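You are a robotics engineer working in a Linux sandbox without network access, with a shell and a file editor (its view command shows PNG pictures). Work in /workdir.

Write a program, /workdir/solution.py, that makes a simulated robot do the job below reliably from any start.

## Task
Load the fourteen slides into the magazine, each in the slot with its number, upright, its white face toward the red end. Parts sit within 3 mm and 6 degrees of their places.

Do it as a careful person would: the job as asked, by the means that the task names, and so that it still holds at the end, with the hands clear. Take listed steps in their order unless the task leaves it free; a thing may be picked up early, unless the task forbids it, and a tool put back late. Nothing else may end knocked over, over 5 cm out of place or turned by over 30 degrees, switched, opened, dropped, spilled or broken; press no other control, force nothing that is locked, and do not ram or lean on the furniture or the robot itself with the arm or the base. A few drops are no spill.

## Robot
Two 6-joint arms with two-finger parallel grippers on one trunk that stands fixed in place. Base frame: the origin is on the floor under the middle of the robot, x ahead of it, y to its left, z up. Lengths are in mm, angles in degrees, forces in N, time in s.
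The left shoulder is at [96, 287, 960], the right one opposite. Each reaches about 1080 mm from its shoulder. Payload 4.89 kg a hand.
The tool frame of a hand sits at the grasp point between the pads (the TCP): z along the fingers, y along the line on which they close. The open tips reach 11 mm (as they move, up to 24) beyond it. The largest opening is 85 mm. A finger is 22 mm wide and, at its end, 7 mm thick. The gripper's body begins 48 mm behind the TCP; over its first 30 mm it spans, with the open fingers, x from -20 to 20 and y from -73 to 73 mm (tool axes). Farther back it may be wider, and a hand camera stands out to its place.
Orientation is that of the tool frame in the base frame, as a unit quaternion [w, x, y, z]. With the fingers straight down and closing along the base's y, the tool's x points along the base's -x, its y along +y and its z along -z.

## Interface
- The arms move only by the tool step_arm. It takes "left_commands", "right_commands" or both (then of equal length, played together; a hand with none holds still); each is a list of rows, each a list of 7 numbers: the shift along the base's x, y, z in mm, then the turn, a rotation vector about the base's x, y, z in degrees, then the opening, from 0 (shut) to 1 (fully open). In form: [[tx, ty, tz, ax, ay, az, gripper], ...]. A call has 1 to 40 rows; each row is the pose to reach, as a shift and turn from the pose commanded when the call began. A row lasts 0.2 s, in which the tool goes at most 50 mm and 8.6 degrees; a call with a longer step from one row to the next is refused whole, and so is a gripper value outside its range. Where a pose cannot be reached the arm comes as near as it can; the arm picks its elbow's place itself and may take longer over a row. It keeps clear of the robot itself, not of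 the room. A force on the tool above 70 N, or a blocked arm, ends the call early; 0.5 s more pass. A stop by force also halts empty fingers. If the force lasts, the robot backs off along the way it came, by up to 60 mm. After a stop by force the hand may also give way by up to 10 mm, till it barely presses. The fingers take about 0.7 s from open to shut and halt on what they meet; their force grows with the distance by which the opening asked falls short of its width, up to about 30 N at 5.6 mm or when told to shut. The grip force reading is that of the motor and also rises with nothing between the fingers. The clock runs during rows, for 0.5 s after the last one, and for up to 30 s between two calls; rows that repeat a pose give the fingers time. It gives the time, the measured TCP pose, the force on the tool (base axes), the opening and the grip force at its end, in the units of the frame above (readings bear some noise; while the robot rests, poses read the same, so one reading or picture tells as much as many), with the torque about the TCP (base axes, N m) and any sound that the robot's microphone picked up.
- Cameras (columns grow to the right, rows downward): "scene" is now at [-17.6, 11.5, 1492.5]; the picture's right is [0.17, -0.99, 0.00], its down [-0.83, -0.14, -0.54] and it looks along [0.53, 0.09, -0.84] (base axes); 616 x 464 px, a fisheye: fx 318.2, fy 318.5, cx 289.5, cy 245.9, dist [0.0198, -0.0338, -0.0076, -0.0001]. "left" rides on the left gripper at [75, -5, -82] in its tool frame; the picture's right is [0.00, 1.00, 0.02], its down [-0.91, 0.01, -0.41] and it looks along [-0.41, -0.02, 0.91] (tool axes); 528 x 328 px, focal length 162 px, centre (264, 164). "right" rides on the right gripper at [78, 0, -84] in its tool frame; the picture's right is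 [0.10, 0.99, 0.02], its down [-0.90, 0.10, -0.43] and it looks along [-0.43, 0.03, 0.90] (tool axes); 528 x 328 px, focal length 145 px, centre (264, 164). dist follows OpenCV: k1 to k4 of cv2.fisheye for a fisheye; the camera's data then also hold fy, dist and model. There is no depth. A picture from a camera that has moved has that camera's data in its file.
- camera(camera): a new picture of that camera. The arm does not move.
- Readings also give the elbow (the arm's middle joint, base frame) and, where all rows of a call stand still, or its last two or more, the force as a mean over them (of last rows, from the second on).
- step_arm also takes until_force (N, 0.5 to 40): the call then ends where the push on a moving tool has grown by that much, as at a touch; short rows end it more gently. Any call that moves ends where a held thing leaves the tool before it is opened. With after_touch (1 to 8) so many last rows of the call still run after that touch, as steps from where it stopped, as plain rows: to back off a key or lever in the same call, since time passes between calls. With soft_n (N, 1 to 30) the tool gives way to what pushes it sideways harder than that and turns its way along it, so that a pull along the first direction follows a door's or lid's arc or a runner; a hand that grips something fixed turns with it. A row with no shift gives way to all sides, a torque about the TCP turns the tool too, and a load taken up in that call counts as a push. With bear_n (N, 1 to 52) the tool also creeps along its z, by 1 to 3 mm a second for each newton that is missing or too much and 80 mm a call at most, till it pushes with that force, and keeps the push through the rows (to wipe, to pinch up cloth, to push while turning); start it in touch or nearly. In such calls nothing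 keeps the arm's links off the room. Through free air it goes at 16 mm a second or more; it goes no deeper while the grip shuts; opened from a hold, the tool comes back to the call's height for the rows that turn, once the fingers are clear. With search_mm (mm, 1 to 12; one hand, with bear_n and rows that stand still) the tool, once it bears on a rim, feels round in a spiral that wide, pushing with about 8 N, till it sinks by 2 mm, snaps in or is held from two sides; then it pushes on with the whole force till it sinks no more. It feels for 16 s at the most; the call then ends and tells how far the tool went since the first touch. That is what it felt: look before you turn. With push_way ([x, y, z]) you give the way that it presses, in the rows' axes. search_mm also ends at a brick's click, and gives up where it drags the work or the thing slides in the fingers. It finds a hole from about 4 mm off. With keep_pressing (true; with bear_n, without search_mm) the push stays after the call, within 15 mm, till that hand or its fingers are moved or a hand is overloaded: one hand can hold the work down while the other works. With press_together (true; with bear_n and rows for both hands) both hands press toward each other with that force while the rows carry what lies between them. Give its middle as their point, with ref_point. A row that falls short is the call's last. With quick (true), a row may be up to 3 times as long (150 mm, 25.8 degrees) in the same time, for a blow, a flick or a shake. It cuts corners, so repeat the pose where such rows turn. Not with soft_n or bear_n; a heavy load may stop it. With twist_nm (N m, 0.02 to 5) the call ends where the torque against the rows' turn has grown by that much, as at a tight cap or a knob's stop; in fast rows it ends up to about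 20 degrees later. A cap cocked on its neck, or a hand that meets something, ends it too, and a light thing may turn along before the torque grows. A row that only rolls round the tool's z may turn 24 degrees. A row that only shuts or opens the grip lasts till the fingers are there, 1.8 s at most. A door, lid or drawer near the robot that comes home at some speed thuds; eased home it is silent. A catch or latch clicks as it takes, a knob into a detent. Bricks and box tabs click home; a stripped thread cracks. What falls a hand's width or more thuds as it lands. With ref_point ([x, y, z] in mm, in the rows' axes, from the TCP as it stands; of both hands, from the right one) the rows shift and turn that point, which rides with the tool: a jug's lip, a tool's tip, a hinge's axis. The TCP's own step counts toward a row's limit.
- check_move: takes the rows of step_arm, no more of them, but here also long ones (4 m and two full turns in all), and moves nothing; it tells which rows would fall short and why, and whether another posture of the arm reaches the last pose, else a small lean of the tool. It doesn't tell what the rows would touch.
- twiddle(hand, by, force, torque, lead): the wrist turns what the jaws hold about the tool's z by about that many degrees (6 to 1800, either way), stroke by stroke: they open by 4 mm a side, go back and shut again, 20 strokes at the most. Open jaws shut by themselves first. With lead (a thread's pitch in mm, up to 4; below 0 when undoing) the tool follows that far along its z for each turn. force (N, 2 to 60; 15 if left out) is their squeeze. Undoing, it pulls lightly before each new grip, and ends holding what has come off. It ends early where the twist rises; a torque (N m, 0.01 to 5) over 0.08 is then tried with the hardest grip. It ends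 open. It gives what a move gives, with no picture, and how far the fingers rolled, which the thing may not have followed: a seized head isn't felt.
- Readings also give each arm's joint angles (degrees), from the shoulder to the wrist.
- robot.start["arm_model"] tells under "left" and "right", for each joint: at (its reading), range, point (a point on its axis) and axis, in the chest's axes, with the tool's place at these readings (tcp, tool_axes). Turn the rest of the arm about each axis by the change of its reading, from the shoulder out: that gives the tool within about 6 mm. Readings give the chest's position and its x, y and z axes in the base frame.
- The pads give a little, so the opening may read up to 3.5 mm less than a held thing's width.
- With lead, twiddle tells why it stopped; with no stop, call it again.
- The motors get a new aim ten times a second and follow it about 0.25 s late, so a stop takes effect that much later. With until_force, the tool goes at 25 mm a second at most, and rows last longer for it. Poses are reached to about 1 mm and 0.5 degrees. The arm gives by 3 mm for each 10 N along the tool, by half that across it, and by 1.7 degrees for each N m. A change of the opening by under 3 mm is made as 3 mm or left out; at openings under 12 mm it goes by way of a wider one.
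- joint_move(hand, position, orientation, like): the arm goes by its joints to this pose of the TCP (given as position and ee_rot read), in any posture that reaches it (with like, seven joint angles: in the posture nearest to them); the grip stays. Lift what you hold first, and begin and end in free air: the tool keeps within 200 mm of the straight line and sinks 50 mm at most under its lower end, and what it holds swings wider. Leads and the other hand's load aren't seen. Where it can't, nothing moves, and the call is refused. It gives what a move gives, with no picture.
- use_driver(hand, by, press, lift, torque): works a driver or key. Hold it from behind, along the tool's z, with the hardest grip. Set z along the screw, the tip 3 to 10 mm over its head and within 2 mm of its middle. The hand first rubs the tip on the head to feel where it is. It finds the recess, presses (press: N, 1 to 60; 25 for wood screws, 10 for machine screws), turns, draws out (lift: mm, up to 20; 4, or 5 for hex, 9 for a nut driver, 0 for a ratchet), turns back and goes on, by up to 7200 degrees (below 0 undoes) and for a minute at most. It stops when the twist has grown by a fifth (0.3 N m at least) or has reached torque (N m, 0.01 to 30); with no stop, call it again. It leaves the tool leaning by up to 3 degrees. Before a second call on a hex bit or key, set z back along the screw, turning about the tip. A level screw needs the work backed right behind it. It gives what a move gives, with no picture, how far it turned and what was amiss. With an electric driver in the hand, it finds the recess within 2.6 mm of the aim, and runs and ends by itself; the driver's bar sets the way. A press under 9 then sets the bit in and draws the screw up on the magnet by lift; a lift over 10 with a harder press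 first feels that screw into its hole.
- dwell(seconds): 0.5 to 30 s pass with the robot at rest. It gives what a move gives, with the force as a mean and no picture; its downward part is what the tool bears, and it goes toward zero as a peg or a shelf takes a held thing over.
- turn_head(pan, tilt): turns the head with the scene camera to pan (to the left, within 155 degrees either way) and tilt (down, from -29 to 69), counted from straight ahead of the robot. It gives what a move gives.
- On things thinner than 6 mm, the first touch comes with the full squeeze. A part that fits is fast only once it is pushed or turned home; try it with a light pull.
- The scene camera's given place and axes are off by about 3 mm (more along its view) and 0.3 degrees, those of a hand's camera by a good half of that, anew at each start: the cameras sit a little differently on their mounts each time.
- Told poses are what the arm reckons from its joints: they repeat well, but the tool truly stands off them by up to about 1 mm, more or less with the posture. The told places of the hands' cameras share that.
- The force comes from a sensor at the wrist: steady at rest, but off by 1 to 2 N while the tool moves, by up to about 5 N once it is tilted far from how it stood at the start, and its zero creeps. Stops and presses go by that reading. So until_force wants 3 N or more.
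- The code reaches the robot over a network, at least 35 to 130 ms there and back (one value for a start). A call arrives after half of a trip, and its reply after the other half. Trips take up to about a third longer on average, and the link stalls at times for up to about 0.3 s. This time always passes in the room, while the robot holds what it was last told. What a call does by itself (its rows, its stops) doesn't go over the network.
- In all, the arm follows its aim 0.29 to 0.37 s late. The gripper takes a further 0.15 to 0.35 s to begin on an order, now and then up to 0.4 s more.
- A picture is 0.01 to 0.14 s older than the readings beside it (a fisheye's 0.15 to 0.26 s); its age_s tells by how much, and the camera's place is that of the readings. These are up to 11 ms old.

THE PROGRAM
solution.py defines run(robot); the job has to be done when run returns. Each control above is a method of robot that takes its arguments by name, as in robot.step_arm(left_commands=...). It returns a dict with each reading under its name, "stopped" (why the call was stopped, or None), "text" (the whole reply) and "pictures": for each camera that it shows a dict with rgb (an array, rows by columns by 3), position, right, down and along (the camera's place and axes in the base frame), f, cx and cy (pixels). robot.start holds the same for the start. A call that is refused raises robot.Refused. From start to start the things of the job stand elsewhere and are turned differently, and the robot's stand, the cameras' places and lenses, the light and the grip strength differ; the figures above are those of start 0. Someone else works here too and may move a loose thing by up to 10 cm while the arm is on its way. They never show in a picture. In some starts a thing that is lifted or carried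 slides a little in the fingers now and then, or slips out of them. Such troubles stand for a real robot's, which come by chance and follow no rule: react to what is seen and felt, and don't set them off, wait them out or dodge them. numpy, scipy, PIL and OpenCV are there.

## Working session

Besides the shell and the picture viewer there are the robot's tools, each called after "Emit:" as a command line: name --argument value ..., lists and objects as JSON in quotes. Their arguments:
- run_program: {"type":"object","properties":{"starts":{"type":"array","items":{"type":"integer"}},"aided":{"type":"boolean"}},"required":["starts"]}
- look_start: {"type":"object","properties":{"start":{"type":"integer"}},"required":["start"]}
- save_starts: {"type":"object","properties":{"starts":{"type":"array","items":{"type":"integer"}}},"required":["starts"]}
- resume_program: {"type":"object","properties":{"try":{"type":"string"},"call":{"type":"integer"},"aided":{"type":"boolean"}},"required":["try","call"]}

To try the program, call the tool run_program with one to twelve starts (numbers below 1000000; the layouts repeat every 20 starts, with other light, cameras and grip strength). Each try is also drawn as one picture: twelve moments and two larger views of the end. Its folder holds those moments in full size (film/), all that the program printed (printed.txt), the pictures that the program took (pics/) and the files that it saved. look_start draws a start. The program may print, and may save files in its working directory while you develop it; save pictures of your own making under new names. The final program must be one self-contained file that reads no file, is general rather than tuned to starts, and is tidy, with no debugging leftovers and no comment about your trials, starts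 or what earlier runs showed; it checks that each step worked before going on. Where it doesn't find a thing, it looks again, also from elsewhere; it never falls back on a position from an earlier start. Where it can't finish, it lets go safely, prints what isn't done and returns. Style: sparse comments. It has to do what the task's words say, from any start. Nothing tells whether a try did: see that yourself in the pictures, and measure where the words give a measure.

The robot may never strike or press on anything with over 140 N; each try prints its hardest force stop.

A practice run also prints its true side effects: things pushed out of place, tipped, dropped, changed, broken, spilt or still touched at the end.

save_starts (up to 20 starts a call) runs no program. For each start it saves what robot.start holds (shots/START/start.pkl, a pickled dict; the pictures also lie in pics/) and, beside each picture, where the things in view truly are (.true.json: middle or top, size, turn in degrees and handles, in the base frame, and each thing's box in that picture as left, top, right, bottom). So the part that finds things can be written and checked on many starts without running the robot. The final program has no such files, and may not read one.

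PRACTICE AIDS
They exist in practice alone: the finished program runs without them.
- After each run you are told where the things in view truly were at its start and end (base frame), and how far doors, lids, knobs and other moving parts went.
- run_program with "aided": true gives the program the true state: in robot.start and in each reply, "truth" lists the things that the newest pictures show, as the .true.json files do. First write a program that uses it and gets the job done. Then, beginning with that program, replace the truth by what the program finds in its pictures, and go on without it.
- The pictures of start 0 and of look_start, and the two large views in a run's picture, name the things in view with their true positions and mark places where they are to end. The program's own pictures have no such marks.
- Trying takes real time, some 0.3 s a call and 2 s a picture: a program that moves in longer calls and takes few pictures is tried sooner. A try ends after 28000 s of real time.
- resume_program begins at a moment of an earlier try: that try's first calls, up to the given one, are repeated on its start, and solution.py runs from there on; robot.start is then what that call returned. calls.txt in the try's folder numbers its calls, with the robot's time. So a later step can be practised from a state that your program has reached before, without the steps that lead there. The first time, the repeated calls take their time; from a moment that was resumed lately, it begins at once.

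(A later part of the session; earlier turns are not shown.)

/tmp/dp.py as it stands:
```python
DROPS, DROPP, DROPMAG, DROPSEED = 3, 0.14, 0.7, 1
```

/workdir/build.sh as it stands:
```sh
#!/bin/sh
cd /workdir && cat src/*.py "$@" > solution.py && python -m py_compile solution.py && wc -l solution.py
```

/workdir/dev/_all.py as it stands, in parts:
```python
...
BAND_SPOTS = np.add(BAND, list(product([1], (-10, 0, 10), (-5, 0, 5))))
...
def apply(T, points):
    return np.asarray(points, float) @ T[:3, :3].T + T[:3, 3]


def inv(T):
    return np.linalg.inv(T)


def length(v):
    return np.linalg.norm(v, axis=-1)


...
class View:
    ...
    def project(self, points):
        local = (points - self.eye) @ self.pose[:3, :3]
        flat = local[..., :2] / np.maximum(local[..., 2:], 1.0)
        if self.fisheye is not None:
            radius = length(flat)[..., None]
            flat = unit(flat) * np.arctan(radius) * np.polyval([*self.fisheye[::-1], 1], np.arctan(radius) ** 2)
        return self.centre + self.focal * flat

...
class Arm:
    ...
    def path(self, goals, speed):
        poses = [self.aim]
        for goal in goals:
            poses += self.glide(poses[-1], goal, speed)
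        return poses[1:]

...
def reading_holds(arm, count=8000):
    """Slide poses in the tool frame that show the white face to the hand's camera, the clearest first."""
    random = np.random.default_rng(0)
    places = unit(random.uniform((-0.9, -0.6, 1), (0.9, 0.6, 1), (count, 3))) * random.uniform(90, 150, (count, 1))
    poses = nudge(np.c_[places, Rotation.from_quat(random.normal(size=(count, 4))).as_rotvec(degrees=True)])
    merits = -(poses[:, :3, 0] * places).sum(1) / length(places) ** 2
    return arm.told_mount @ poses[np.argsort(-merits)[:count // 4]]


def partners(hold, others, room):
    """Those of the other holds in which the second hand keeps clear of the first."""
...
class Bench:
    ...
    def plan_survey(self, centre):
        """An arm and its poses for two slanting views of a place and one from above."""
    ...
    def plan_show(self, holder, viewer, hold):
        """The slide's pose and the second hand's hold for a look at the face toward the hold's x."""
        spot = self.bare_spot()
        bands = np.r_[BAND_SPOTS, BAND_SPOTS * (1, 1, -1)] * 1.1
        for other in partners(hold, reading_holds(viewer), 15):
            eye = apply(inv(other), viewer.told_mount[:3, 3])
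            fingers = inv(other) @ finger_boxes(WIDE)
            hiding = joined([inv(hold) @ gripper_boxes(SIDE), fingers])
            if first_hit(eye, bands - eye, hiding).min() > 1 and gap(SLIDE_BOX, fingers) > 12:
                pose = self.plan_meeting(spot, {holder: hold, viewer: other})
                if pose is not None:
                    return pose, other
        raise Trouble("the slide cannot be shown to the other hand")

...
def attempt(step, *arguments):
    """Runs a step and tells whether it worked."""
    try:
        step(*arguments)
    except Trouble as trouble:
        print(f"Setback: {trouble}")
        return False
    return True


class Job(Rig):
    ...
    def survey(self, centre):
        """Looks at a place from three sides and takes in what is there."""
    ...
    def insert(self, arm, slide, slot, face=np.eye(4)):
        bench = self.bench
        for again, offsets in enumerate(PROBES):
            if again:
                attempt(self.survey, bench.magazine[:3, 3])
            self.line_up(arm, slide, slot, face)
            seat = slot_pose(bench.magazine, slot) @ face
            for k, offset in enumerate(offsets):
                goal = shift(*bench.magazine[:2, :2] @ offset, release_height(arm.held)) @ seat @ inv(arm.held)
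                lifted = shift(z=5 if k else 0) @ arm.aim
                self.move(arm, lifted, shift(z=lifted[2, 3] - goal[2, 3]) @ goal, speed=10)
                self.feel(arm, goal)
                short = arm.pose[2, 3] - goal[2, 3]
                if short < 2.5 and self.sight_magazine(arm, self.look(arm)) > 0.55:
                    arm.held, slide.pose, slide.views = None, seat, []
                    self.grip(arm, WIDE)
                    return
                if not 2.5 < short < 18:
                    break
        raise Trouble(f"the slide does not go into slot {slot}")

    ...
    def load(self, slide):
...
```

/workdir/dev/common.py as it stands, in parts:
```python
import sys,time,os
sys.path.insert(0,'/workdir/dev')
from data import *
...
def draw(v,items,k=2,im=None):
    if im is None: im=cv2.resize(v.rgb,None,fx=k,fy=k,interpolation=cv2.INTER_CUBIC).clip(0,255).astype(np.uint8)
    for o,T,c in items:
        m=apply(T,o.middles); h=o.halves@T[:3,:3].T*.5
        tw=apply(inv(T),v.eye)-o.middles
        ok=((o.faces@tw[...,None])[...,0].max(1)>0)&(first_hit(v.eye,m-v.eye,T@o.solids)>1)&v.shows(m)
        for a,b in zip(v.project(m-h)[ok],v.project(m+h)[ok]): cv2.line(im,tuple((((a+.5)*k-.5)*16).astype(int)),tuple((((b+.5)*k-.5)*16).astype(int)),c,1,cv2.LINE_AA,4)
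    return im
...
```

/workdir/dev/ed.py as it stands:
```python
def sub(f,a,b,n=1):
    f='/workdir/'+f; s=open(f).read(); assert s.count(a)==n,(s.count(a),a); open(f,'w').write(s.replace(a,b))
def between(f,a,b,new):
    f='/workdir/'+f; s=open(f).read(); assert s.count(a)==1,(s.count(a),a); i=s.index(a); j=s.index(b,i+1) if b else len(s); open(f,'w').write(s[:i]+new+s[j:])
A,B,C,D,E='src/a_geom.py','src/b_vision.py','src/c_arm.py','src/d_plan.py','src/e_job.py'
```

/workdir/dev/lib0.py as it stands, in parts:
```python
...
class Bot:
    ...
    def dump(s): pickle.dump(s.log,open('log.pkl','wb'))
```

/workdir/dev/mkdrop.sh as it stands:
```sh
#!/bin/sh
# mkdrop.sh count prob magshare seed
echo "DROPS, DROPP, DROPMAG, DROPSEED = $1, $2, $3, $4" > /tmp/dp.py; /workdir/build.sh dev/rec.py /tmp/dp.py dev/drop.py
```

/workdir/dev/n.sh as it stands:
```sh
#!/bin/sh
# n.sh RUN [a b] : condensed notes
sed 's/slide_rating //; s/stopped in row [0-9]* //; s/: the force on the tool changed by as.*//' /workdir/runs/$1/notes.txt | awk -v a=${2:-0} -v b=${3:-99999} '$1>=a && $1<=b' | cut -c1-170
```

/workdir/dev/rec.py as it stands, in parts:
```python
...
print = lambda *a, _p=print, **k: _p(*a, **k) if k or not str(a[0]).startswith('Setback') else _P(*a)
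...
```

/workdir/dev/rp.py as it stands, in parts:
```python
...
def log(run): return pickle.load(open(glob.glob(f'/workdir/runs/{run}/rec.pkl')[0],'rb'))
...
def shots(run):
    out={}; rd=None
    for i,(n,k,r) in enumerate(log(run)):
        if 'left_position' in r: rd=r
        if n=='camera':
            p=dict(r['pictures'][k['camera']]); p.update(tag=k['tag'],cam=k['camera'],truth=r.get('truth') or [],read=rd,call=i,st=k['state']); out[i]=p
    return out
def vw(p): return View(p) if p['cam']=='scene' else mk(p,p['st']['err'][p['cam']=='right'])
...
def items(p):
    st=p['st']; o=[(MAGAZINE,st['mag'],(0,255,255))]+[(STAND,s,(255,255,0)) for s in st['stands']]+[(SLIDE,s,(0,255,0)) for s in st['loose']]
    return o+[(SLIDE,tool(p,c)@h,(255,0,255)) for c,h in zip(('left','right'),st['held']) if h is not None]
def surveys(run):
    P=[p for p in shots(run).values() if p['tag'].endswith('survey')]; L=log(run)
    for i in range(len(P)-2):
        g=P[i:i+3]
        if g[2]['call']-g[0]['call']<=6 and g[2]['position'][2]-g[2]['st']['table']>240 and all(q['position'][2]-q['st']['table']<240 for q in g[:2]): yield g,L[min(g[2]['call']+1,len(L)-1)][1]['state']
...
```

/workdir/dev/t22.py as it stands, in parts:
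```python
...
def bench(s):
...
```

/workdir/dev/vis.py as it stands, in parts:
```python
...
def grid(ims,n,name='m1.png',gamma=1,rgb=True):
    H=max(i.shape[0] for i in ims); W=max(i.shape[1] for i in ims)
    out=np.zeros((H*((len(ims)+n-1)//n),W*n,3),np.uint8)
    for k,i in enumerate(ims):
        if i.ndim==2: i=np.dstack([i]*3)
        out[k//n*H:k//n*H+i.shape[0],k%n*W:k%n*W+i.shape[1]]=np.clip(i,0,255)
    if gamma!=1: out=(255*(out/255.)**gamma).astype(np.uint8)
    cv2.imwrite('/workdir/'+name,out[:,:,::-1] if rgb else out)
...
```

```bash
cd /workdir && cat > /tmp/e.py <<'EOF'
import sys; sys.path.insert(0,'/workdir/dev')
from ed import *
sub(D,'''        bands = np.r_[BAND_SPOTS, BAND_SPOTS * (1, 1, -1)] * 1.1
        for other in partners(hold, reading_holds(viewer), 15):
            eye = apply(inv(other), viewer.told_mount[:3, 3])
''','''        bands = np.r_[BAND_SPOTS, BAND_SPOTS * (1, 1, -1)] * (1.1, 1.1, 1)
        for other in partners(hold, reading_holds(viewer), 15):
            eye = apply(inv(other), viewer.told_mount[:3, 3])
''')
sub(D,'''    merits = -(poses[:, :3, 0] * places).sum(1) / length(places) ** 2
''','''    corners = poses[:, :3] @ np.transpose([(0, y, z, 1) for y in (-25, 25) for z in (-25, 25)])
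    in_view = (abs(corners[:, :2]) < corners[:, 2:] * [[1.35], [0.85]]).all((1, 2))
    merits = -(poses[:, :3, 0] * places).sum(1) / length(places) ** 2 * in_view
''')
sub(E,'''            if again:
                attempt(self.survey, bench.magazine[:3, 3])
''','''            if again and bench.plan_survey(bench.magazine[:3, 3]):
                self.survey(bench.magazine[:3, 3])
''')
sub(E,'''    except Trouble as trouble:
        print(f"Setback''','''    except (Trouble, ValueError, cv2.error) as trouble:
        print(f"Setback''')
EOF
python /tmp/e.py; cat dev/t22.py | head -50; python - <<'EOF'
import json,glob
for c in ('left','right'):
    f=[json.load(open(x)) for x in glob.glob(f'/workdir/shots/*/pics/000_{c}.json')]
    print(c,sorted(round(x.get('f',x.get('fx',0))) for x in f), f[0].keys())
EOF
```

```text
from t8 import *
import json
def bench(s):
    st=pickle.load(open(f'shots/{s}/start.pkl','rb')); T={}
    for f in glob.glob(f'shots/{s}/pics/*.true.json'):
        for t in [v for v in json.load(open(f)).values() if isinstance(v,list)][0]:
            if 'centre' in t: T[tuple(t['centre'])]=t
    L=[dict(truth=list(T.values()))]
    b=Bench([Arm(n,st) for n in('left','right')]); b.magazine=tmag(L); b.table=b.magazine[2,3]; b.stands=tstands(L)
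    b.loose=[Slide(tp(t),[]) for t in T.values() if t['name']=='mounted slide']
    for sg in(1,-1):
        if not any((x[1,3]-b.magazine[1,3])*sg>0 for x in b.stands):
            P=[x.pose for x in b.loose if (x.pose[1,3]-b.magazine[1,3])*sg>0 and abs(x.pose[2,3]-b.table-47)<3]; c=np.mean(P,0)[:3,3]; n=P[0][:3,0]*np.sign(P[0][0,0])
            b.stands.append(shift(*c[:2],b.table)@turn('z',bearing(n)))
    b.middle=np.mean([b.magazine,*b.stands],0)[:3,3]
    b.room=pickle.load(open('dev/frames.pkl','rb'))[s%20]
    for a in b.arms: a.opening=WIDE; a.aim=a.home
    return b
def tr(f,*a):
    t=time.time()
    try: return f(*a),round(time.time()-t,1)
    except Trouble as e: return None,round(time.time()-t,1)
if __name__=='__main__':
  for s in range(10):
    b=bench(s); o=[]
    for x in b.loose:
        pk=b.plan_peek(x.pose,b.nearest_arms(x.pose[:3,3])); r,t=tr(b.plan_pick,x)
        o.append((pk[0].name[0] if pk else '-')+('X' if not r else r[0].name[0].upper()+'%d'%round(angle(r[1][:3,2],(0,0,1)))+'wg'[int(r[1][0,0]<0)]+('' if b.fits(r[0],r[1],7) else '!')+('n' if r[2]<60 else '')))
    print(s,' '.join(o),t,(b.bare_spot()-b.magazine[:3,3])[:2])
    o=[]
    for a,c in (b.arms,b.arms[::-1]):
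        for nm,h in (('can',shift(z=36.5)),('flip',shift(z=36.5)@FLIP),('up',shift(z=36.5)@DOWN),('side',shift(z=36.5)@turn('x',90)),('flat',shift(z=20.3)@turn('y',90)),('flatd',shift(z=20.3)@turn('y',-90)),('flatq',shift(z=20.3)@turn('y',-90)@turn('x',90)),('t30',shift(-8,0,20.3)@turn('y',-30)@shift(z=16.2)@FLIP)):
            a.held=h; a.width=50; r,t=tr(b.plan_show,a,c,h); r2,t2=tr(b.plan_handover,a,c,7); a.held=None
            o.append('%s:%s/%s(%.0f)'%(nm,'%.1f'%facing(c.told_mount[:3,3],r[1]) if r else 'X','X' if not r2 else 1 if b.fits(c,r2[1],7) else 2,t+t2))
    print('   ',' '.join(o),flush=True)
left [138, 138, 140, 142, 142, 143, 143, 146, 147, 147, 151, 152, 152, 154, 155, 157, 158, 162, 162, 164, 164, 165, 166, 168, 169, 169, 171, 171, 172, 173] dict_keys(['position', 'right', 'down', 'along', 'f', 'cx', 'cy', 'age_s'])
right [137, 139, 140, 140, 144, 144, 145, 145, 146, 148, 150, 151, 151, 153, 153, 155, 157, 157, 160, 160, 161, 161, 163, 164, 165, 169, 170, 171, 172, 172] dict_keys(['position', 'right', 'down', 'along', 'f', 'cx', 'cy', 'age_s'])
```

```bash
cd /workdir && sed -i 's/b.nearest_arms(x.pose\[:3,3\]));/b.nearest_arms(x.pose[:3,3]),0);/' dev/t22.py && sed -i "s/('flat',shift/('side6',shift(z=31.7)@turn('x',90)@FLIP),('flat',shift/" dev/t22.py && time python dev/t22.py 2>&1 | cut -c1-330
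```

```text
0 rR15w! lL0w lL0w rR0w! lL0w lL0w rR0w! lL0w lL0w rR0w! lL0w rR30w! rL15w rR0w! 0.0 [ -20. -120.]
    can:1.0/2(0) flip:1.0/2(0) up:1.0/2(0) side:1.0/2(0) side6:0.9/2(0) flat:0.7/X(2) flatd:0.5/1(0) flatq:0.8/1(0) t30:1.0/2(0) can:1.0/2(0) flip:1.0/2(0) up:1.0/2(0) side:1.0/2(0) side6:0.9/2(0) flat:0.8/1(0) flatd:0.5/1(0) flatq:0.8/1(0) t30:1.0/X(1)
1 lL0g rR0w rR0w lL0w lL0w lL0g rR0w rR0w rR0w rR0w lL0g lL0g lL0w rR0w 0.0 [-160.  -60.]
    can:1.0/2(0) flip:1.0/2(0) up:1.0/2(0) side:1.0/2(0) side6:0.9/2(0) flat:0.7/1(0) flatd:0.5/1(0) flatq:0.8/1(0) t30:1.0/2(0) can:1.0/2(0) flip:1.0/2(0) up:1.0/2(0) side:1.0/2(0) side6:0.8/2(0) flat:0.7/1(0) flatd:0.7/1(0) flatq:0.7/1(0) t30:1.0/2(0)
2 lL0w rR0w rR0w lL0w rR0w rR0w rR0w lL0w lL0w rR0w lL0w lL0w lL0w rR0w 0.0 [ -80. -120.]
    can:1.0/2(0) flip:1.0/2(0) up:1.0/2(0) side:1.0/2(0) side6:1.0/2(0) flat:0.7/1(0) flatd:0.7/1(0) flatq:0.7/1(0) t30:1.0/2(0) can:1.0/2(0) flip:1.0/2(0) up:1.0/2(0) side:1.0/2(0) side6:0.8/2(0) flat:0.7/1(0) flatd:0.7/1(0) flatq:0.7/1(0) t30:1.0/2(0)
3 rR0w lL0w rR0w rR0w lL0w lL0w rR15w! lL0g rR0w lL0w lL0w rR0w rR0w lL0w 0.0 [ -40. -120.]
    can:1.0/2(0) flip:1.0/2(0) up:1.0/2(0) side:1.0/2(0) side6:0.8/2(0) flat:0.7/1(0) flatd:0.5/1(0) flatq:0.8/1(0) t30:1.0/2(0) can:1.0/2(0) flip:1.0/2(0) up:1.0/2(0) side:1.0/2(0) side6:0.8/2(0) flat:0.7/1(0) flatd:0.5/1(0) flatq:0.7/1(0) t30:1.0/2(0)
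4 lL0w lL0w lL0w lL0w lL0w lL0w lL0w rR0w rR0w rR0w rR0w rR0g rR0w rR0w 0.0 [   0. -100.]
    can:1.0/2(0) flip:1.0/2(0) up:1.0/2(0) side:1.0/2(0) side6:0.8/2(0) flat:0.7/1(0) flatd:0.7/1(0) flatq:0.7/1(0) t30:1.0/2(0) can:1.0/2(0) flip:1.0/2(0) up:1.0/2(0) side:1.0/2(0) side6:1.0/2(0) flat:0.7/1(0) flatd:0.7/1(0) flatq:0.7/1(0) t30:1.0/2(0)
5 lL0w lL0g lL0w lL0w lL0g lL0g lL0w rR0w rR0w rR0w rR0w rR0w rR0w rR0w 0.0 [ -20. -180.]
    can:1.0/2(0) flip:1.0/2(0) up:1.0/2(0) side:1.0/2(0) side6:1.0/2(0) flat:0.7/1(0) flatd:0.7/1(0) flatq:0.7/1(0) t30:1.0/2(0) can:1.0/2(0) flip:1.0/2(0) up:1.0/2(0) side:1.0/2(0) side6:0.9/2(0) flat:0.7/1(0) flatd:0.5/1(0) flatq:0.5/1(0) t30:1.0/2(0)
6 rR0w lL0g lL0w lL0w lL0g lL0g rR0w rR0w rR0w lL0w rR0w lL0w rR0w rR0w 0.0 [-120.  -40.]
    can:1.0/2(0) flip:1.0/2(0) up:1.0/2(0) side:1.0/2(0) side6:0.9/2(0) flat:0.7/1(0) flatd:0.8/1(0) flatq:0.8/1(0) t30:1.0/2(0) can:1.0/2(0) flip:1.0/2(0) up:1.0/2(0) side:1.0/2(0) side6:0.9/2(0) flat:0.7/1(0) flatd:0.5/1(0) flatq:0.8/1(0) t30:1.0/2(0)
7 lL0w lL0w lL0w lL0w lL0w lL0w lL0w rR0w rR0w rR0w rR0w rR0w rR0w rR0w 0.0 [ -40. -120.]
    can:1.0/2(0) flip:1.0/2(0) up:1.0/2(0) side:1.0/2(0) side6:1.0/2(0) flat:0.7/1(0) flatd:0.5/1(0) flatq:0.5/1(0) t30:1.0/2(0) can:1.0/2(0) flip:1.0/2(0) up:1.0/2(0) side:1.0/2(0) side6:0.8/2(0) flat:0.7/1(0) flatd:0.7/1(0) flatq:0.7/1(0) t30:1.0/2(0)
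8 lL15w rR0w lL0w rR0w rR0w rR0w lL0w rR0w lL0g lL0w rR0g lL0w rR0w lL0g 0.0 [ -40. -120.]
    can:1.0/2(0) flip:1.0/2(0) up:1.0/2(0) side:1.0/2(0) side6:0.8/2(0) flat:0.7/1(0) flatd:0.7/1(0) flatq:0.8/1(0) t30:1.0/2(0) can:1.0/2(0) flip:1.0/2(0) up:1.0/2(0) side:1.0/2(0) side6:1.0/2(0) flat:0.7/1(0) flatd:0.5/1(0) flatq:0.8/1(0) t30:1.0/2(0)
9 lL0g lL0w lL0g lL0w lL0g lL0w lL0w rR0w rR0w rR0w rR0g rR0w rR0w rR0w 0.0 [-120.  -40.]
    can:1.0/2(0) flip:1.0/2(0) up:1.0/2(0) side:1.0/2(0) side6:0.9/2(0) flat:0.7/1(0) flatd:0.7/1(0) flatq:0.7/1(0) t30:1.0/2(0) can:1.0/2(0) flip:1.0/2(0) up:1.0/2(0) side:1.0/2(0) side6:1.0/2(0) flat:0.7/1(0) flatd:0.7/1(0) flatq:0.7/1(0) t30:1.0/2(0)
real	0m57.590s
user	0m57.723s
sys	0m0.055s
```

```bash
cd /workdir && dev/mkdrop.sh 4 0.3 1.0 2
```

```text
1651 solution.py
```

Emit:
run_program --starts '[45,43,61,64,67]' --aided true

```text
start 45: the program ran to its end; ended at 1100 s after 618 calls; force stops 0; side effects: none; picture: runs/021_start45/film.png
truly, at the start (base frame, mm): slide magazine middle [556.0, 162.0, 760.0], turned 40.0 degrees; mounted slide middle [659.0, 435.0, 778.0], turned 93.0 degrees; mounted slide middle [675.0, 367.0, 778.0], turned 97.0 degrees; mounted slide middle [789.0, 388.0, 803.0], turned -77.0 degrees; mounted slide middle [691.0, 526.0, 791.0], turned 103.0 degrees; mounted slide middle [726.0, 373.0, 791.0], turned 103.0 degrees; mounted slide middle [754.0, 540.0, 803.0], turned 103.0 degrees; mounted slide middle [708.0, 450.0, 791.0], turned -77.0 degrees; mounted slide middle [654.0, 20.0, 778.0], turned 104.0 degrees; mounted slide middle [781.0, -29.0, 803.0], turned -79.0 degrees; mounted slide middle [667.0, -61.0, 778.0], turned 96.0 degrees; mounted slide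 middle [702.0, 35.0, 791.0], turned -79.0 degrees; mounted slide middle [718.0, -41.0, 791.0], turned -79.0 degrees; mounted slide middle [766.0, 48.0, 803.0], turned 101.0 degrees; mounted slide middle [733.0, -118.0, 791.0], turned -79.0 degrees; sorting stand middle [718.0, -41.0, 766.0], turned -79.0 degrees
truly, at the end (base frame, mm): slide magazine middle [556.0, 162.0, 760.0], turned 40.0 degrees; mounted slide middle [570.0, 174.0, 780.0], turned -50.0 degrees; mounted slide middle [507.0, 119.0, 780.0], turned -50.0 degrees; mounted slide middle [617.0, 212.0, 780.0], turned -50.0 degrees; mounted slide middle [543.0, 150.0, 780.0], turned -50.0 degrees; mounted slide middle [589.0, 189.0, 780.0], turned -50.0 degrees; mounted slide middle [525.0, 134.0, 780.0], turned -50.0 degrees; mounted slide middle [607.0, 205.0, 780.0], turned -50.0 degrees; mounted slide middle [551.0, 159.0, 780.0], turned -50.0 degrees; mounted slide middle [598.0, 196.0, 780.0], turned -50.0 degrees; mounted slide middle [497.0, 112.0, 780.0], turned -50.0 degrees; mounted slide middle [534.0, 142.0, 780.0], turned -50.0 degrees; mounted slide middle [516.0, 127.0, 780.0], turned -50.0 degrees; mounted slide middle [579.0, 182.0, 780.0], turned -50.0 degrees; mounted slide middle [561.0, 165.0, 780.0], turned -50.0 degrees
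All slides are in their slots.
setbacks 5 round 0

start 43: the program ran to its end; ended at 1120 s after 643 calls; force stops 0; side effects: none; picture: runs/021_start43/film.png
truly, at the start (base frame, mm): slide magazine middle [742.0, 70.0, 765.0], turned 8.0 degrees; mounted slide middle [763.0, -173.0, 782.0], turned 85.0 degrees; mounted slide middle [820.0, 263.0, 795.0], turned 100.0 degrees; mounted slide middle [777.0, -93.0, 782.0], turned 80.0 degrees; mounted slide middle [838.0, -190.0, 795.0], turned -101.0 degrees; mounted slide middle [730.0, 332.0, 782.0], turned -83.0 degrees; mounted slide middle [756.0, 251.0, 783.0], turned -80.0 degrees; mounted slide middle [916.0, -125.0, 807.0], turned 79.0 degrees; mounted slide middle [857.0, 428.0, 807.0], turned 100.0 degrees; mounted slide middle [824.0, -267.0, 795.0], turned 80.0 degrees; mounted slide middle [884.0, 274.0, 807.0], turned 100.0 degrees; mounted slide middle [806.0, 340.0, 795.0], turned -80.0 degrees; mounted slide middle [902.0, -202.0, 807.0], turned -100.0 degrees; mounted slide middle [853.0, -113.0, 795.0], turned 80.0 degrees; mounted slide middle [793.0, 416.0, 795.0], turned -80.0 degrees; sorting stand middle [806.0, 340.0, 770.0], turned -80.0 degrees
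truly, at the end (base frame, mm): slide magazine middle [743.0, 70.0, 765.0], turned 8.0 degrees; mounted slide middle [761.0, 72.0, 784.0], turned -82.0 degrees; mounted slide middle [677.0, 62.0, 784.0], turned -82.0 degrees; mounted slide middle [820.0, 81.0, 784.0], turned -82.0 degrees; mounted slide middle [725.0, 67.0, 784.0], turned -82.0 degrees; mounted slide middle [784.0, 77.0, 784.0], turned -82.0 degrees; mounted slide middle [701.0, 65.0, 784.0], turned -82.0 degrees; mounted slide middle [808.0, 79.0, 784.0], turned -82.0 degrees; mounted slide middle [736.0, 70.0, 784.0], turned -82.0 degrees; mounted slide middle [796.0, 78.0, 784.0], turned -82.0 degrees; mounted slide middle [666.0, 59.0, 784.0], turned -82.0 degrees; mounted slide middle [713.0, 66.0, 784.0], turned -82.0 degrees; mounted slide middle [689.0, 64.0, 784.0], turned -82.0 degrees; mounted slide middle [772.0, 75.0, 784.0], turned -82.0 degrees; mounted slide middle [749.0, 71.0, 784.0], turned -82.0 degrees
All slides are in their slots.
setbacks 2 round 0

start 61: the program ran to its end; ended at 3799 s after 1800 calls; force stops 0; side effects: none; picture: runs/021_start61/film.png
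truly, at the start (base frame, mm): slide magazine middle [639.0, 47.0, 754.0], turned -166.0 degrees; mounted slide middle [650.0, 258.0, 772.0], turned 91.0 degrees; mounted slide middle [685.0, -275.0, 784.0], turned 67.0 degrees; mounted slide middle [717.0, -204.0, 784.0], turned 67.0 degrees; mounted slide middle [712.0, 415.0, 784.0], turned -89.0 degrees; mounted slide middle [777.0, 416.0, 796.0], turned -89.0 degrees; mounted slide middle [714.0, 337.0, 784.0], turned 91.0 degrees; mounted slide middle [696.0, -117.0, 771.0], turned -110.0 degrees; mounted slide middle [807.0, -159.0, 796.0], turned 66.0 degrees; mounted slide middle [748.0, -132.0, 784.0], turned 66.0 degrees; mounted slide middle [776.0, -230.0, 796.0], turned 66.0 degrees; mounted slide middle [634.0, 318.0, 771.0], turned 93.0 degrees; mounted slide middle [780.0, 260.0, 796.0], turned 90.0 degrees; mounted slide middle [715.0, 259.0, 784.0], turned -90.0 degrees; mounted slide middle [647.0, -165.0, 771.0], turned 58.0 degrees; sorting stand middle [717.0, -204.0, 759.0], turned -114.0 degrees
truly, at the end (base frame, mm): slide magazine middle [639.0, 48.0, 754.0], turned -166.0 degrees; mounted slide middle [622.0, 43.0, 782.0], turned -76.0 degrees; mounted slide middle [703.0, 64.0, 774.0], turned 104.0 degrees; mounted slide middle [563.0, 28.0, 774.0], turned 104.0 degrees; mounted slide middle [656.0, 52.0, 774.0], turned 104.0 degrees; mounted slide middle [598.0, 37.0, 774.0], turned 104.0 degrees; mounted slide middle [680.0, 58.0, 774.0], turned 104.0 degrees; mounted slide middle [575.0, 31.0, 774.0], turned 104.0 degrees; mounted slide middle [645.0, 50.0, 774.0], turned 104.0 degrees; mounted slide middle [587.0, 34.0, 774.0], turned 104.0 degrees; mounted slide middle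 [714.0, 66.0, 774.0], turned 104.0 degrees; mounted slide middle [668.0, 55.0, 774.0], turned 104.0 degrees; mounted slide middle [691.0, 61.0, 774.0], turned 104.0 degrees; mounted slide middle [610.0, 40.0, 774.0], turned 104.0 degrees; mounted slide middle [634.0, 47.0, 774.0], turned 104.0 degrees; sorting stand middle [713.0, 337.0, 759.0], turned -89.0 degrees
empt
    step(*arguments)
    ~~~~^^^^^^^^^^^^
  File "solution.py", line 1552, in load_all
    self.search(self.busy.pose[:3, 3], 8)
    ~~~~~~~~~~~^^^^^^^^^^^^^^^^^^^^^^^^^^
  File "solution.py", line 1301, in search
    attempt(self.survey, areas[0])
    ~~~~~~~^^^^^^^^^^^^^^^^^^^^^^^
  File "solution.py", line 1162, in attempt
    step(*arguments)
    ~~~~^^^^^^^^^^^^
  File "solution.py", line 1595, in g
    try: r = f(*a, **k)
             ~^^^^^^^^^
  File "solution.py", line 1262, in survey
    views.append(self.look(arm))
                 ~~~~~~~~~^^^^^
  File "solution.py", line 854, in look
    picture = self.robot.camera(camera=arm.name)["pictures"][arm.name]
              ~~~~~~~~~~~~~~~~~^^^^^^^^^^^^^^^^^
  File "solution.py", line 1582, in call
    if len(s.log) > 1800: raise KeyError('dev limit')
                          ^^^^^^^^^^^^^^^^^^^^^^^^^^^
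KeyError: 'dev limit'

setbacks 9 round 5

start 64: the program ran to its end; ended at 1603 s after 806 calls; force stops 0; side effects: none; picture: runs/021_start64/film.png
truly, at the start (base frame, mm): slide magazine middle [662.0, 75.0, 749.0], turned -165.0 degrees; mounted slide middle [788.0, 406.0, 792.0], turned 113.0 degrees; mounted slide middle [699.0, 283.0, 768.0], turned 113.0 degrees; mounted slide middle [729.0, 380.0, 780.0], turned 113.0 degrees; mounted slide middle [723.0, 203.0, 767.0], turned -67.0 degrees; mounted slide middle [790.0, 237.0, 780.0], turned 113.0 degrees; mounted slide middle [759.0, 309.0, 780.0], turned -66.0 degrees; mounted slide middle [849.0, 262.0, 792.0], turned 113.0 degrees; mounted slide middle [706.0, -193.0, 767.0], turned -96.0 degrees; mounted slide middle [820.0, -197.0, 792.0], turned -91.0 degrees; mounted slide middle [755.0, -196.0, 780.0], turned -91.0 degrees; mounted slide middle [691.0, -118.0, 768.0], turned 90.0 degrees; mounted slide middle [754.0, -274.0, 780.0], turned 89.0 degrees; mounted slide middle [821.0, -119.0, 792.0], turned 89.0 degrees; mounted slide middle [756.0, -118.0, 780.0], turned -91.0 degrees; sorting stand middle [755.0, -196.0, 755.0], turned -91.0 degrees
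truly, at the end (base frame, mm): slide magazine middle [662.0, 75.0, 749.0], turned -165.0 degrees; mounted slide middle [645.0, 70.0, 769.0], turned 105.0 degrees; mounted slide middle [586.0, 55.0, 769.0], turned 105.0 degrees; mounted slide middle [679.0, 80.0, 769.0], turned 105.0 degrees; mounted slide middle [621.0, 64.0, 769.0], turned 105.0 degrees; mounted slide middle [598.0, 57.0, 769.0], turned 105.0 degrees; mounted slide middle [668.0, 77.0, 769.0], turned 105.0 degrees; mounted slide middle [610.0, 61.0, 769.0], turned 105.0 degrees; mounted slide middle [691.0, 82.0, 769.0], turned 105.0 degrees; mounted slide middle [633.0, 67.0, 769.0], turned 105.0 degrees; mounted slide middle [656.0, 74.0, 769.0], turned 105.0 degrees
All slides are in their slots.
setbacks 6 round 0

start 67: the program ran to its end; ended at 831 s after 506 calls; force stops 0; side effects: none; picture: runs/021_start67/film.png
truly, at the start (base frame, mm): slide magazine middle [605.0, 92.0, 747.0], turned -9.0 degrees; mounted slide middle [713.0, 390.0, 790.0], turned 73.0 degrees; mounted slide middle [532.0, 291.0, 765.0], turned 78.0 degrees; mounted slide middle [650.0, 408.0, 778.0], turned 73.0 degrees; mounted slide middle [628.0, 334.0, 778.0], turned 73.0 degrees; mounted slide middle [668.0, 240.0, 790.0], turned -107.0 degrees; mounted slide middle [606.0, 259.0, 778.0], turned 73.0 degrees; mounted slide middle [577.0, 340.0, 765.0], turned -101.0 degrees; mounted slide middle [677.0, -84.0, 790.0], turned 132.0 degrees; mounted slide middle [729.0, -142.0, 790.0], turned -48.0 degrees; mounted slide middle [681.0, -185.0, 778.0], turned -48.0 degrees; mounted slide middle [629.0, -127.0, 778.0], turned -48.0 degrees; mounted slide middle [733.0,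 -243.0, 778.0], turned 132.0 degrees; mounted slide middle [576.0, -181.0, 765.0], turned 130.0 degrees; mounted slide middle [637.0, -213.0, 765.0], turned -45.0 degrees; sorting stand middle [628.0, 334.0, 753.0], turned -107.0 degrees
truly, at the end (base frame, mm): slide magazine middle [605.0, 92.0, 747.0], turned -9.0 degrees; mounted slide middle [623.0, 90.0, 767.0], turned -99.0 degrees; mounted slide middle [540.0, 103.0, 767.0], turned -99.0 degrees; mounted slide middle [682.0, 80.0, 767.0], turned -99.0 degrees; mounted slide middle [588.0, 95.0, 767.0], turned -99.0 degrees; mounted slide middle [647.0, 86.0, 767.0], turned -99.0 degrees; mounted slide middle [564.0, 98.0, 767.0], turned -99.0 degrees; mounted slide middle [670.0, 81.0, 767.0], turned -99.0 degrees; mounted slide middle [599.0, 93.0, 767.0], turned -99.0 degrees; mounted slide middle [659.0, 83.0, 767.0], turned -99.0 degrees; mounted slide middle [528.0, 104.0, 767.0], turned -99.0 degrees; mounted slide middle [576.0, 97.0, 767.0], turned -99.0 degrees; mounted slide middle [552.0, 100.0, 767.0], turned -99.0 degrees; mounted slide middle [635.0, 88.0, 767.0], turned -99.0 degrees; mounted slide middle [611.0, 90.0, 767.0], turned -99.0 degrees
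All slides are in their slots.
setbacks 1 round 0
```

```bash
cd /workdir; for r in 61 64 45 43 67; do echo "== $r"; dev/n.sh 021_start$r | grep -E 'DROP|Setback|find_slides|inspect' | grep -v 'injected\|: *$' | cut -c1-170 | head -34; done
```

```text
== 61
45 find_slides [ 720. -195.]: 0.78 0.77 0.75 0.74 0.70 0.68 0.66 
52 find_slides [715. 347.]: 0.77 0.74 0.74 0.72 0.61 0.56 0.52 
96 DROP [623.  41. 162.] n[-1.  -0.2  0. ] z[-0. -0. -1.] mag [ 18.   1. 161.]
109 find_slides [ 718. -204.]: 0.80 0.79 0.79 0.76 0.75 0.70 0.66 
116 find_slides [714. 337.]: 0.75 0.73 0.73 0.62 0.57 
130 find_slides [657. 260.]: 0.71 0.63 0.56 
137 find_slides [ 638. -180.]: 0.82 0.75 0.72 0.70 0.66 
167 DROP [674.  83. 159.] n[-1.  -0.2  0. ] z[-0. -0. -1.] mag [-43. -27. 158.]
173 find_slides [674.  83.]: 0.84[741. 179.   4.] n[-0.  0. -1.] z[ 0.2 -1.  -0. ] 
187 find_slides [714. 336.]: 0.72 0.71 0.70 0.59 
194 find_slides [ 718. -204.]: 0.79 0.78 0.77 0.74 0.72 0.68 0.67 
201 find_slides [657. 260.]: 0.94[742. 180.   4.] n[ 0. -0.  1.] z[-0.2  1.   0. ] 0.68 0.67 
221 find_slides [867. 250.]: 0.65 
263 Setback: slide 10 is not seen in its slot
270 find_slides [605.  38.]: 0.64 
273 inspect [10] seated 2 loose 10 
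279 find_slides [ 717. -204.]: 0.78 0.77 0.74 0.74 0.71 0.69 0.64 
286 find_slides [714. 336.]: 0.73 0.62 
299 find_slides [ 638. -180.]: 0.83 0.72 0.71 0.69 0.65 
306 find_slides [657. 260.]: 0.93[743. 180.   3.] n[-0.  0.  1.] z[ 0.2 -1.   0. ] 0.66 
337 DROP [686.  86. 162.] n[-1.  -0.2  0. ] z[-0.  0. -1.] mag [-54. -26. 161.]
343 find_slides [686.  86.]: 0.89[743. 180.   3.] n[-0. -0.  1.] z[ 0.2 -1.  -0. ] 0.65[731. 128.   8.] n[ 0.  -0.2 -1. ] z[-1.  -0.2  0. ] 
346 inspect [10] seated 2 loose 10 
353 find_slides [640.  46.]: 0.78[732. 130.   8.] n[ 0.  -0.1 -1. ] z[-1.  -0.2  0. ] 
356 inspect [10] seated 2 loose 10 
363 find_slides [714. 336.]: 0.76 
370 find_slides [ 718. -204.]: 0.79 0.77 0.73 0.73 0.69 0.67 0.65 
377 find_slides [657. 260.]: 0.93[743. 180.   4.] n[0. 0. 1.] z[-0.2  1.  -0. ] 
410 DROP [616. 171. 162.] n[ 0.7  0.7 -0. ] z[-0.  0. -1.] mag [  -8. -126.  161.]
416 find_slides [616. 171.]: 0.93[623. 175.   3.] n[0. 0. 1.] z[-0.4 -0.9  0. ] 0.88[742. 180.   4.] n[ 0. -0. -1.] z[ 0.2 -1.   0. ] 0.60[732. 128.   7.] n[ 0. -0. -1.] 
419 inspect [10] seated 2 loose 10 
426 find_slides [640.  46.]: 0.94[622. 175.   3.] n[0. 0. 1.] z[-0.4 -0.9  0. ] 0.75[732. 129.   7.] n[ 0. -0. -1.] z[ 1.   0.2 -0. ] 
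429 inspect [10] seated 2 loose 10 
443 find_slides [ 717. -204.]: 0.80 0.77 0.74 0.74 0.71 0.69 0.63 
== 64
44 find_slides [ 756. -191.]: 0.80 0.71 0.71 0.64 0.61 0.55 0.51 
51 find_slides [761. 316.]: 0.85 0.83 0.79 0.78 0.73 0.71 0.67 
87 DROP [725.  92. 162.] n[1.  0.3 0. ] z[ 0.  0. -1.] mag [-66.  -1. 161.]
93 find_slides [725.  92.]: 0.66 
96 inspect [2] seated 2 loose 12 
157 DROP [621.  63. 161.] n[1.  0.3 0. ] z[ 0.  0. -1.] mag [ 42.   0. 161.]
164 find_slides [621.  63.]: 0.55[639.  89.  33.] n[-0.  0.  1.] z[1.  0.3 0. ] 
173 inspect [2, 4, 6] seated 4 loose 10 
283 DROP [697.  56. 162.] n[ 1.   0.3 -0. ] z[-0. -0. -1.] mag [-30.  27. 162.]
289 find_slides [697.  56.]: 0.95[674.   3.   3.] n[-0.  0.  1.] z[ 0.1 -1.   0. ] 
304 inspect [2, 4, 9, 11, 13] seated 7 loose 7 
364 DROP [739.  59. 160.] n[ 1.  -0.2 -0. ] z[-0.  0. -1.] mag [-71.  35. 160.]
370 find_slides [739.  59.]: 0.96[674.   3.   3.] n[0. 0. 1.] z[ 0.1 -1.   0. ] 0.71[754. -21.   3.] n[-0. -0. -1.] z[-1.  0.  0.] 
382 inspect [2, 3, 6, 14] seated 9 loose 5 
398 Setback: the slide slipped out of the right hand
406 find_slides [656.  73.]: 0.92[674.   3.   3.] n[-0. -0.  1.] z[-0.1  1.  -0. ] 
409 inspect [7] seated 9 loose 4 
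422 find_slides [ 754. -197.]: 0.79 0.56 
428 find_slides [753.  64.]: 0.91[674.   3.   3.] n[ 0.  0. -1.] z[ 0.1 -1.  -0. ] 0.72[755. -22.   2.] n[-0.  0. -1.] z[-1.  0.  0.] 
449 inspect [3, 4, 6, 7, 9, 11, 14] seated 9 loose 4 
479 inspect [2, 3, 4, 6, 7, 9, 11, 13] seated 8 loose 4 
506 Setback: a slide is not where it was seen
512 find_slides [ 823. -121.]: 0.77 0.71[755. -22.   1.] n[-0. -0. -1.] z[-1.  0.  0.] 0.57 
518 find_slides [ 754. -197.]: 0.80 0.60 
525 find_slides [661.  74.]: 0.89[674.   3.   3.] n[-0.  0.  1.] z[-0.1  1.  -0. ] 
531 inspect [7, 9] seated 8 loose 4 
550 find_slides [753.  64.]: 0.89[674.   3.   3.] n[ 0. -0.  1.] z[-0.1  1.  -0. ] 0.71[755. -22.   2.] n[-0. -0. -1.] z[-1.  0. -0.] 0.54[657.  71.  44.] n[ 1.   0.3 -0.
568 inspect [4, 6, 7, 11, 13, 14] seated 8 loose 5 
744 inspect [6, 9] seated 13 loose 0 
805 inspect range(1, 15) seated 14 loose 0 
== 45
45 find_slides [724. -34.]: 0.78 0.73 0.73 0.72 0.64 0.55 0.56 
52 find_slides [718. 457.]: 0.82 0.76 0.58 0.53 0.53 0.49 0.53 
94 DROP [553. 194. 162.] n[-0.8 -0.6 -0. ] z[ 0. -0. -1.] mag [ 18.  27. 162.]
101 find_slides [553. 194.]: 0.80[480. 237.   1.] n[0. 0. 1.] z[-0.8 -0.7  0. ] 
119 DROP [588. 189. 162.] n[ 0.8  0.6 -0. ] z[-0. -0. -1.] mag [ 41.   0. 161.]
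126 find_slides [588. 189.]: 0.75[480. 236.   1.] n[ 0. -0. -1.] z[-0.8 -0.6 -0. ] 0.56[589. 186.  46.] n[ 0.8  0.6 -0. ] z[-0.3  0.5  0.8] 
151 find_slides [557. 162.]: 0.75[480. 236.   1.] n[ 0.  0. -1.] z[-0.7 -0.7 -0. ] 
166 Setback: the slide does not go into slot 11
176 find_slides [536. -17.]: 0.90[557. -16.   3.] n[ 0. -0. -1.] z[-1. -0. -0.] 0.54 
188 DROP [590. 225. 162.] n[-0.8 -0.6  0. ] z[-0. -0. -1.] mag [ 66.  27. 162.]
194 find_slides [590. 225.]: 0.64[480. 236.   1.] n[-0. -0.  1.] z[-0.8 -0.7 -0. ] 0.62 
230 DROP [544. 151. 162.] n[-0.8 -0.6 -0. ] z[ 0. -0. -1.] mag [-17.  -0. 162.]
237 find_slides [544. 151.]: 0.83[481. 236.   1.] n[0. 0. 1.] z[-0.8 -0.6  0. ] 0.66[542. 151.  44.] n[-0.8 -0.6  0. ] z[ 0.5 -0.7 -0.5] 
575 inspect [12, 13] seated 14 loose 0 
617 inspect range(1, 15) seated 14 loose 0 
== 43
47 find_slides [791. 336.]: 0.87 0.84 0.83 0.83 0.73 0.69 0.69 
54 find_slides [ 822. -185.]: 0.83 0.78 0.73 0.70 0.70 0.66 0.64[ 827. -267.   48.] n[ 1.  -0.2  0.2] z[ 0.2 -0.  -1. ] 
108 DROP [714.  66. 162.] n[-1.  -0.1  0. ] z[-0. -0. -1.] mag [-30.   0. 162.]
121 find_slides [ 839. -190.]: 0.83 0.75 0.71 0.68 0.66 0.64 0.62 
128 find_slides [807. 339.]: 0.82 0.76 0.72 0.71 
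134 find_slides [806.  91.]: 0.71[713.  66.  46.] n[-1.  -0.1  0. ] z[-0.1  0.4 -0.9] 
187 DROP [712.  64. 166.] n[-1.  -0.1 -0. ] z[ 0. -0. -1.] mag [-31.  -1. 165.]
199 find_slides [ 839. -190.]: 0.86 0.78 0.74 0.71 0.67 0.63 0.62 
206 find_slides [807. 339.]: 0.83 0.74 0.72 0.71 
212 find_slides [806.  91.]: 0.78[713.  66.  46.] n[ 1.   0.1 -0. ] z[-0.1  0.4  0.9] 
642 inspect range(1, 15) seated 14 loose 0 
== 67
48 find_slides [629. 329.]: 0.67 0.65 0.60 0.59 0.58 0.57 0.51 
55 find_slides [ 688. -196.]: 0.78 0.77 0.75 0.71 0.69 0.68 0.61 
142 DROP [565.  99. 162.] n[-1.   0.2 -0. ] z[ 0. -0. -1.] mag [-42.   0. 162.]
148 find_slides [565.  99.]: 0.75[537. 200.   2.] n[0. 0. 1.] z[ 1.   0.1 -0. ] 
463 inspect [8, 10, 12] seated 14 loose 0 
505 inspect range(1, 15) seated 14 loose 0 
```

```bash
cd /workdir/dev && cat > mksv.py <<'EOF'
# extract the surveys that show the magazine, one small file for each run
from rp import *
for run in sys.argv[1:]:
    out=[]
    for g,st in surveys(run):
        if length(np.array(g[2]['position'][:2])-st['mag'][:2,3])>160: continue
        g=[dict(p,read={k:v for k,v in p['read'].items() if k not in('text','pictures','truth')}) for p in g]
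        out.append((g,st))
    pickle.dump(out,open(f'sv_{run}.pkl','wb')); print(run,[g[2]['call'] for g,_ in out])
    shots.cache_clear(); log.cache_clear()
EOF
python mksv.py 021_start61 021_start64 021_start43 021_start45; cat > sv.py <<'EOF'
from rp import *
def sv(run): return {g[2]['call']:(g,st) for g,st in pickle.load(open(f'/workdir/dev/sv_{run}.pkl','rb'))}
if __name__=='__main__':
    ims=[]
    for a in sys.argv[2:]:
        run,cs=a.split(':'); S=sv(run)
        for c in cs.split(','):
            g,st=S[int(c)]
            for p in g:
                v=vw(p); k=3; im=draw(v,items(dict(p,st=st))[3:] if int(sys.argv[1]) else [],k); x,y=(v.project(st['mag'][:3,3]+(0,0,30))*k).astype(int)
                im=cv2.getRectSubPix(im,(520,420),(int(x),int(y))); cv2.putText(im,'%s %s'%(run[9:],p['call']),(3,16),0,.55,(255,255,0),1); ims.append(im)
    grid(ims,3,gamma=.8)
EOF
```

```text
021_start61 [103, 173, 180, 270, 343, 353, 416, 426, 674, 831, 922, 976, 1100, 1154, 1268, 1316, 1404, 1443, 1605, 1662, 1789]
021_start64 [93, 164, 289, 370, 406, 428, 455, 525, 550, 738, 763]
021_start43 [115, 134, 193, 212, 600]
021_start45 [101, 126, 151, 194, 237, 569]
```

```bash
cd /workdir/dev && python sv.py 0 021_start61:103,922 021_start64:406 021_start43:115
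```

```text
(no output)
```

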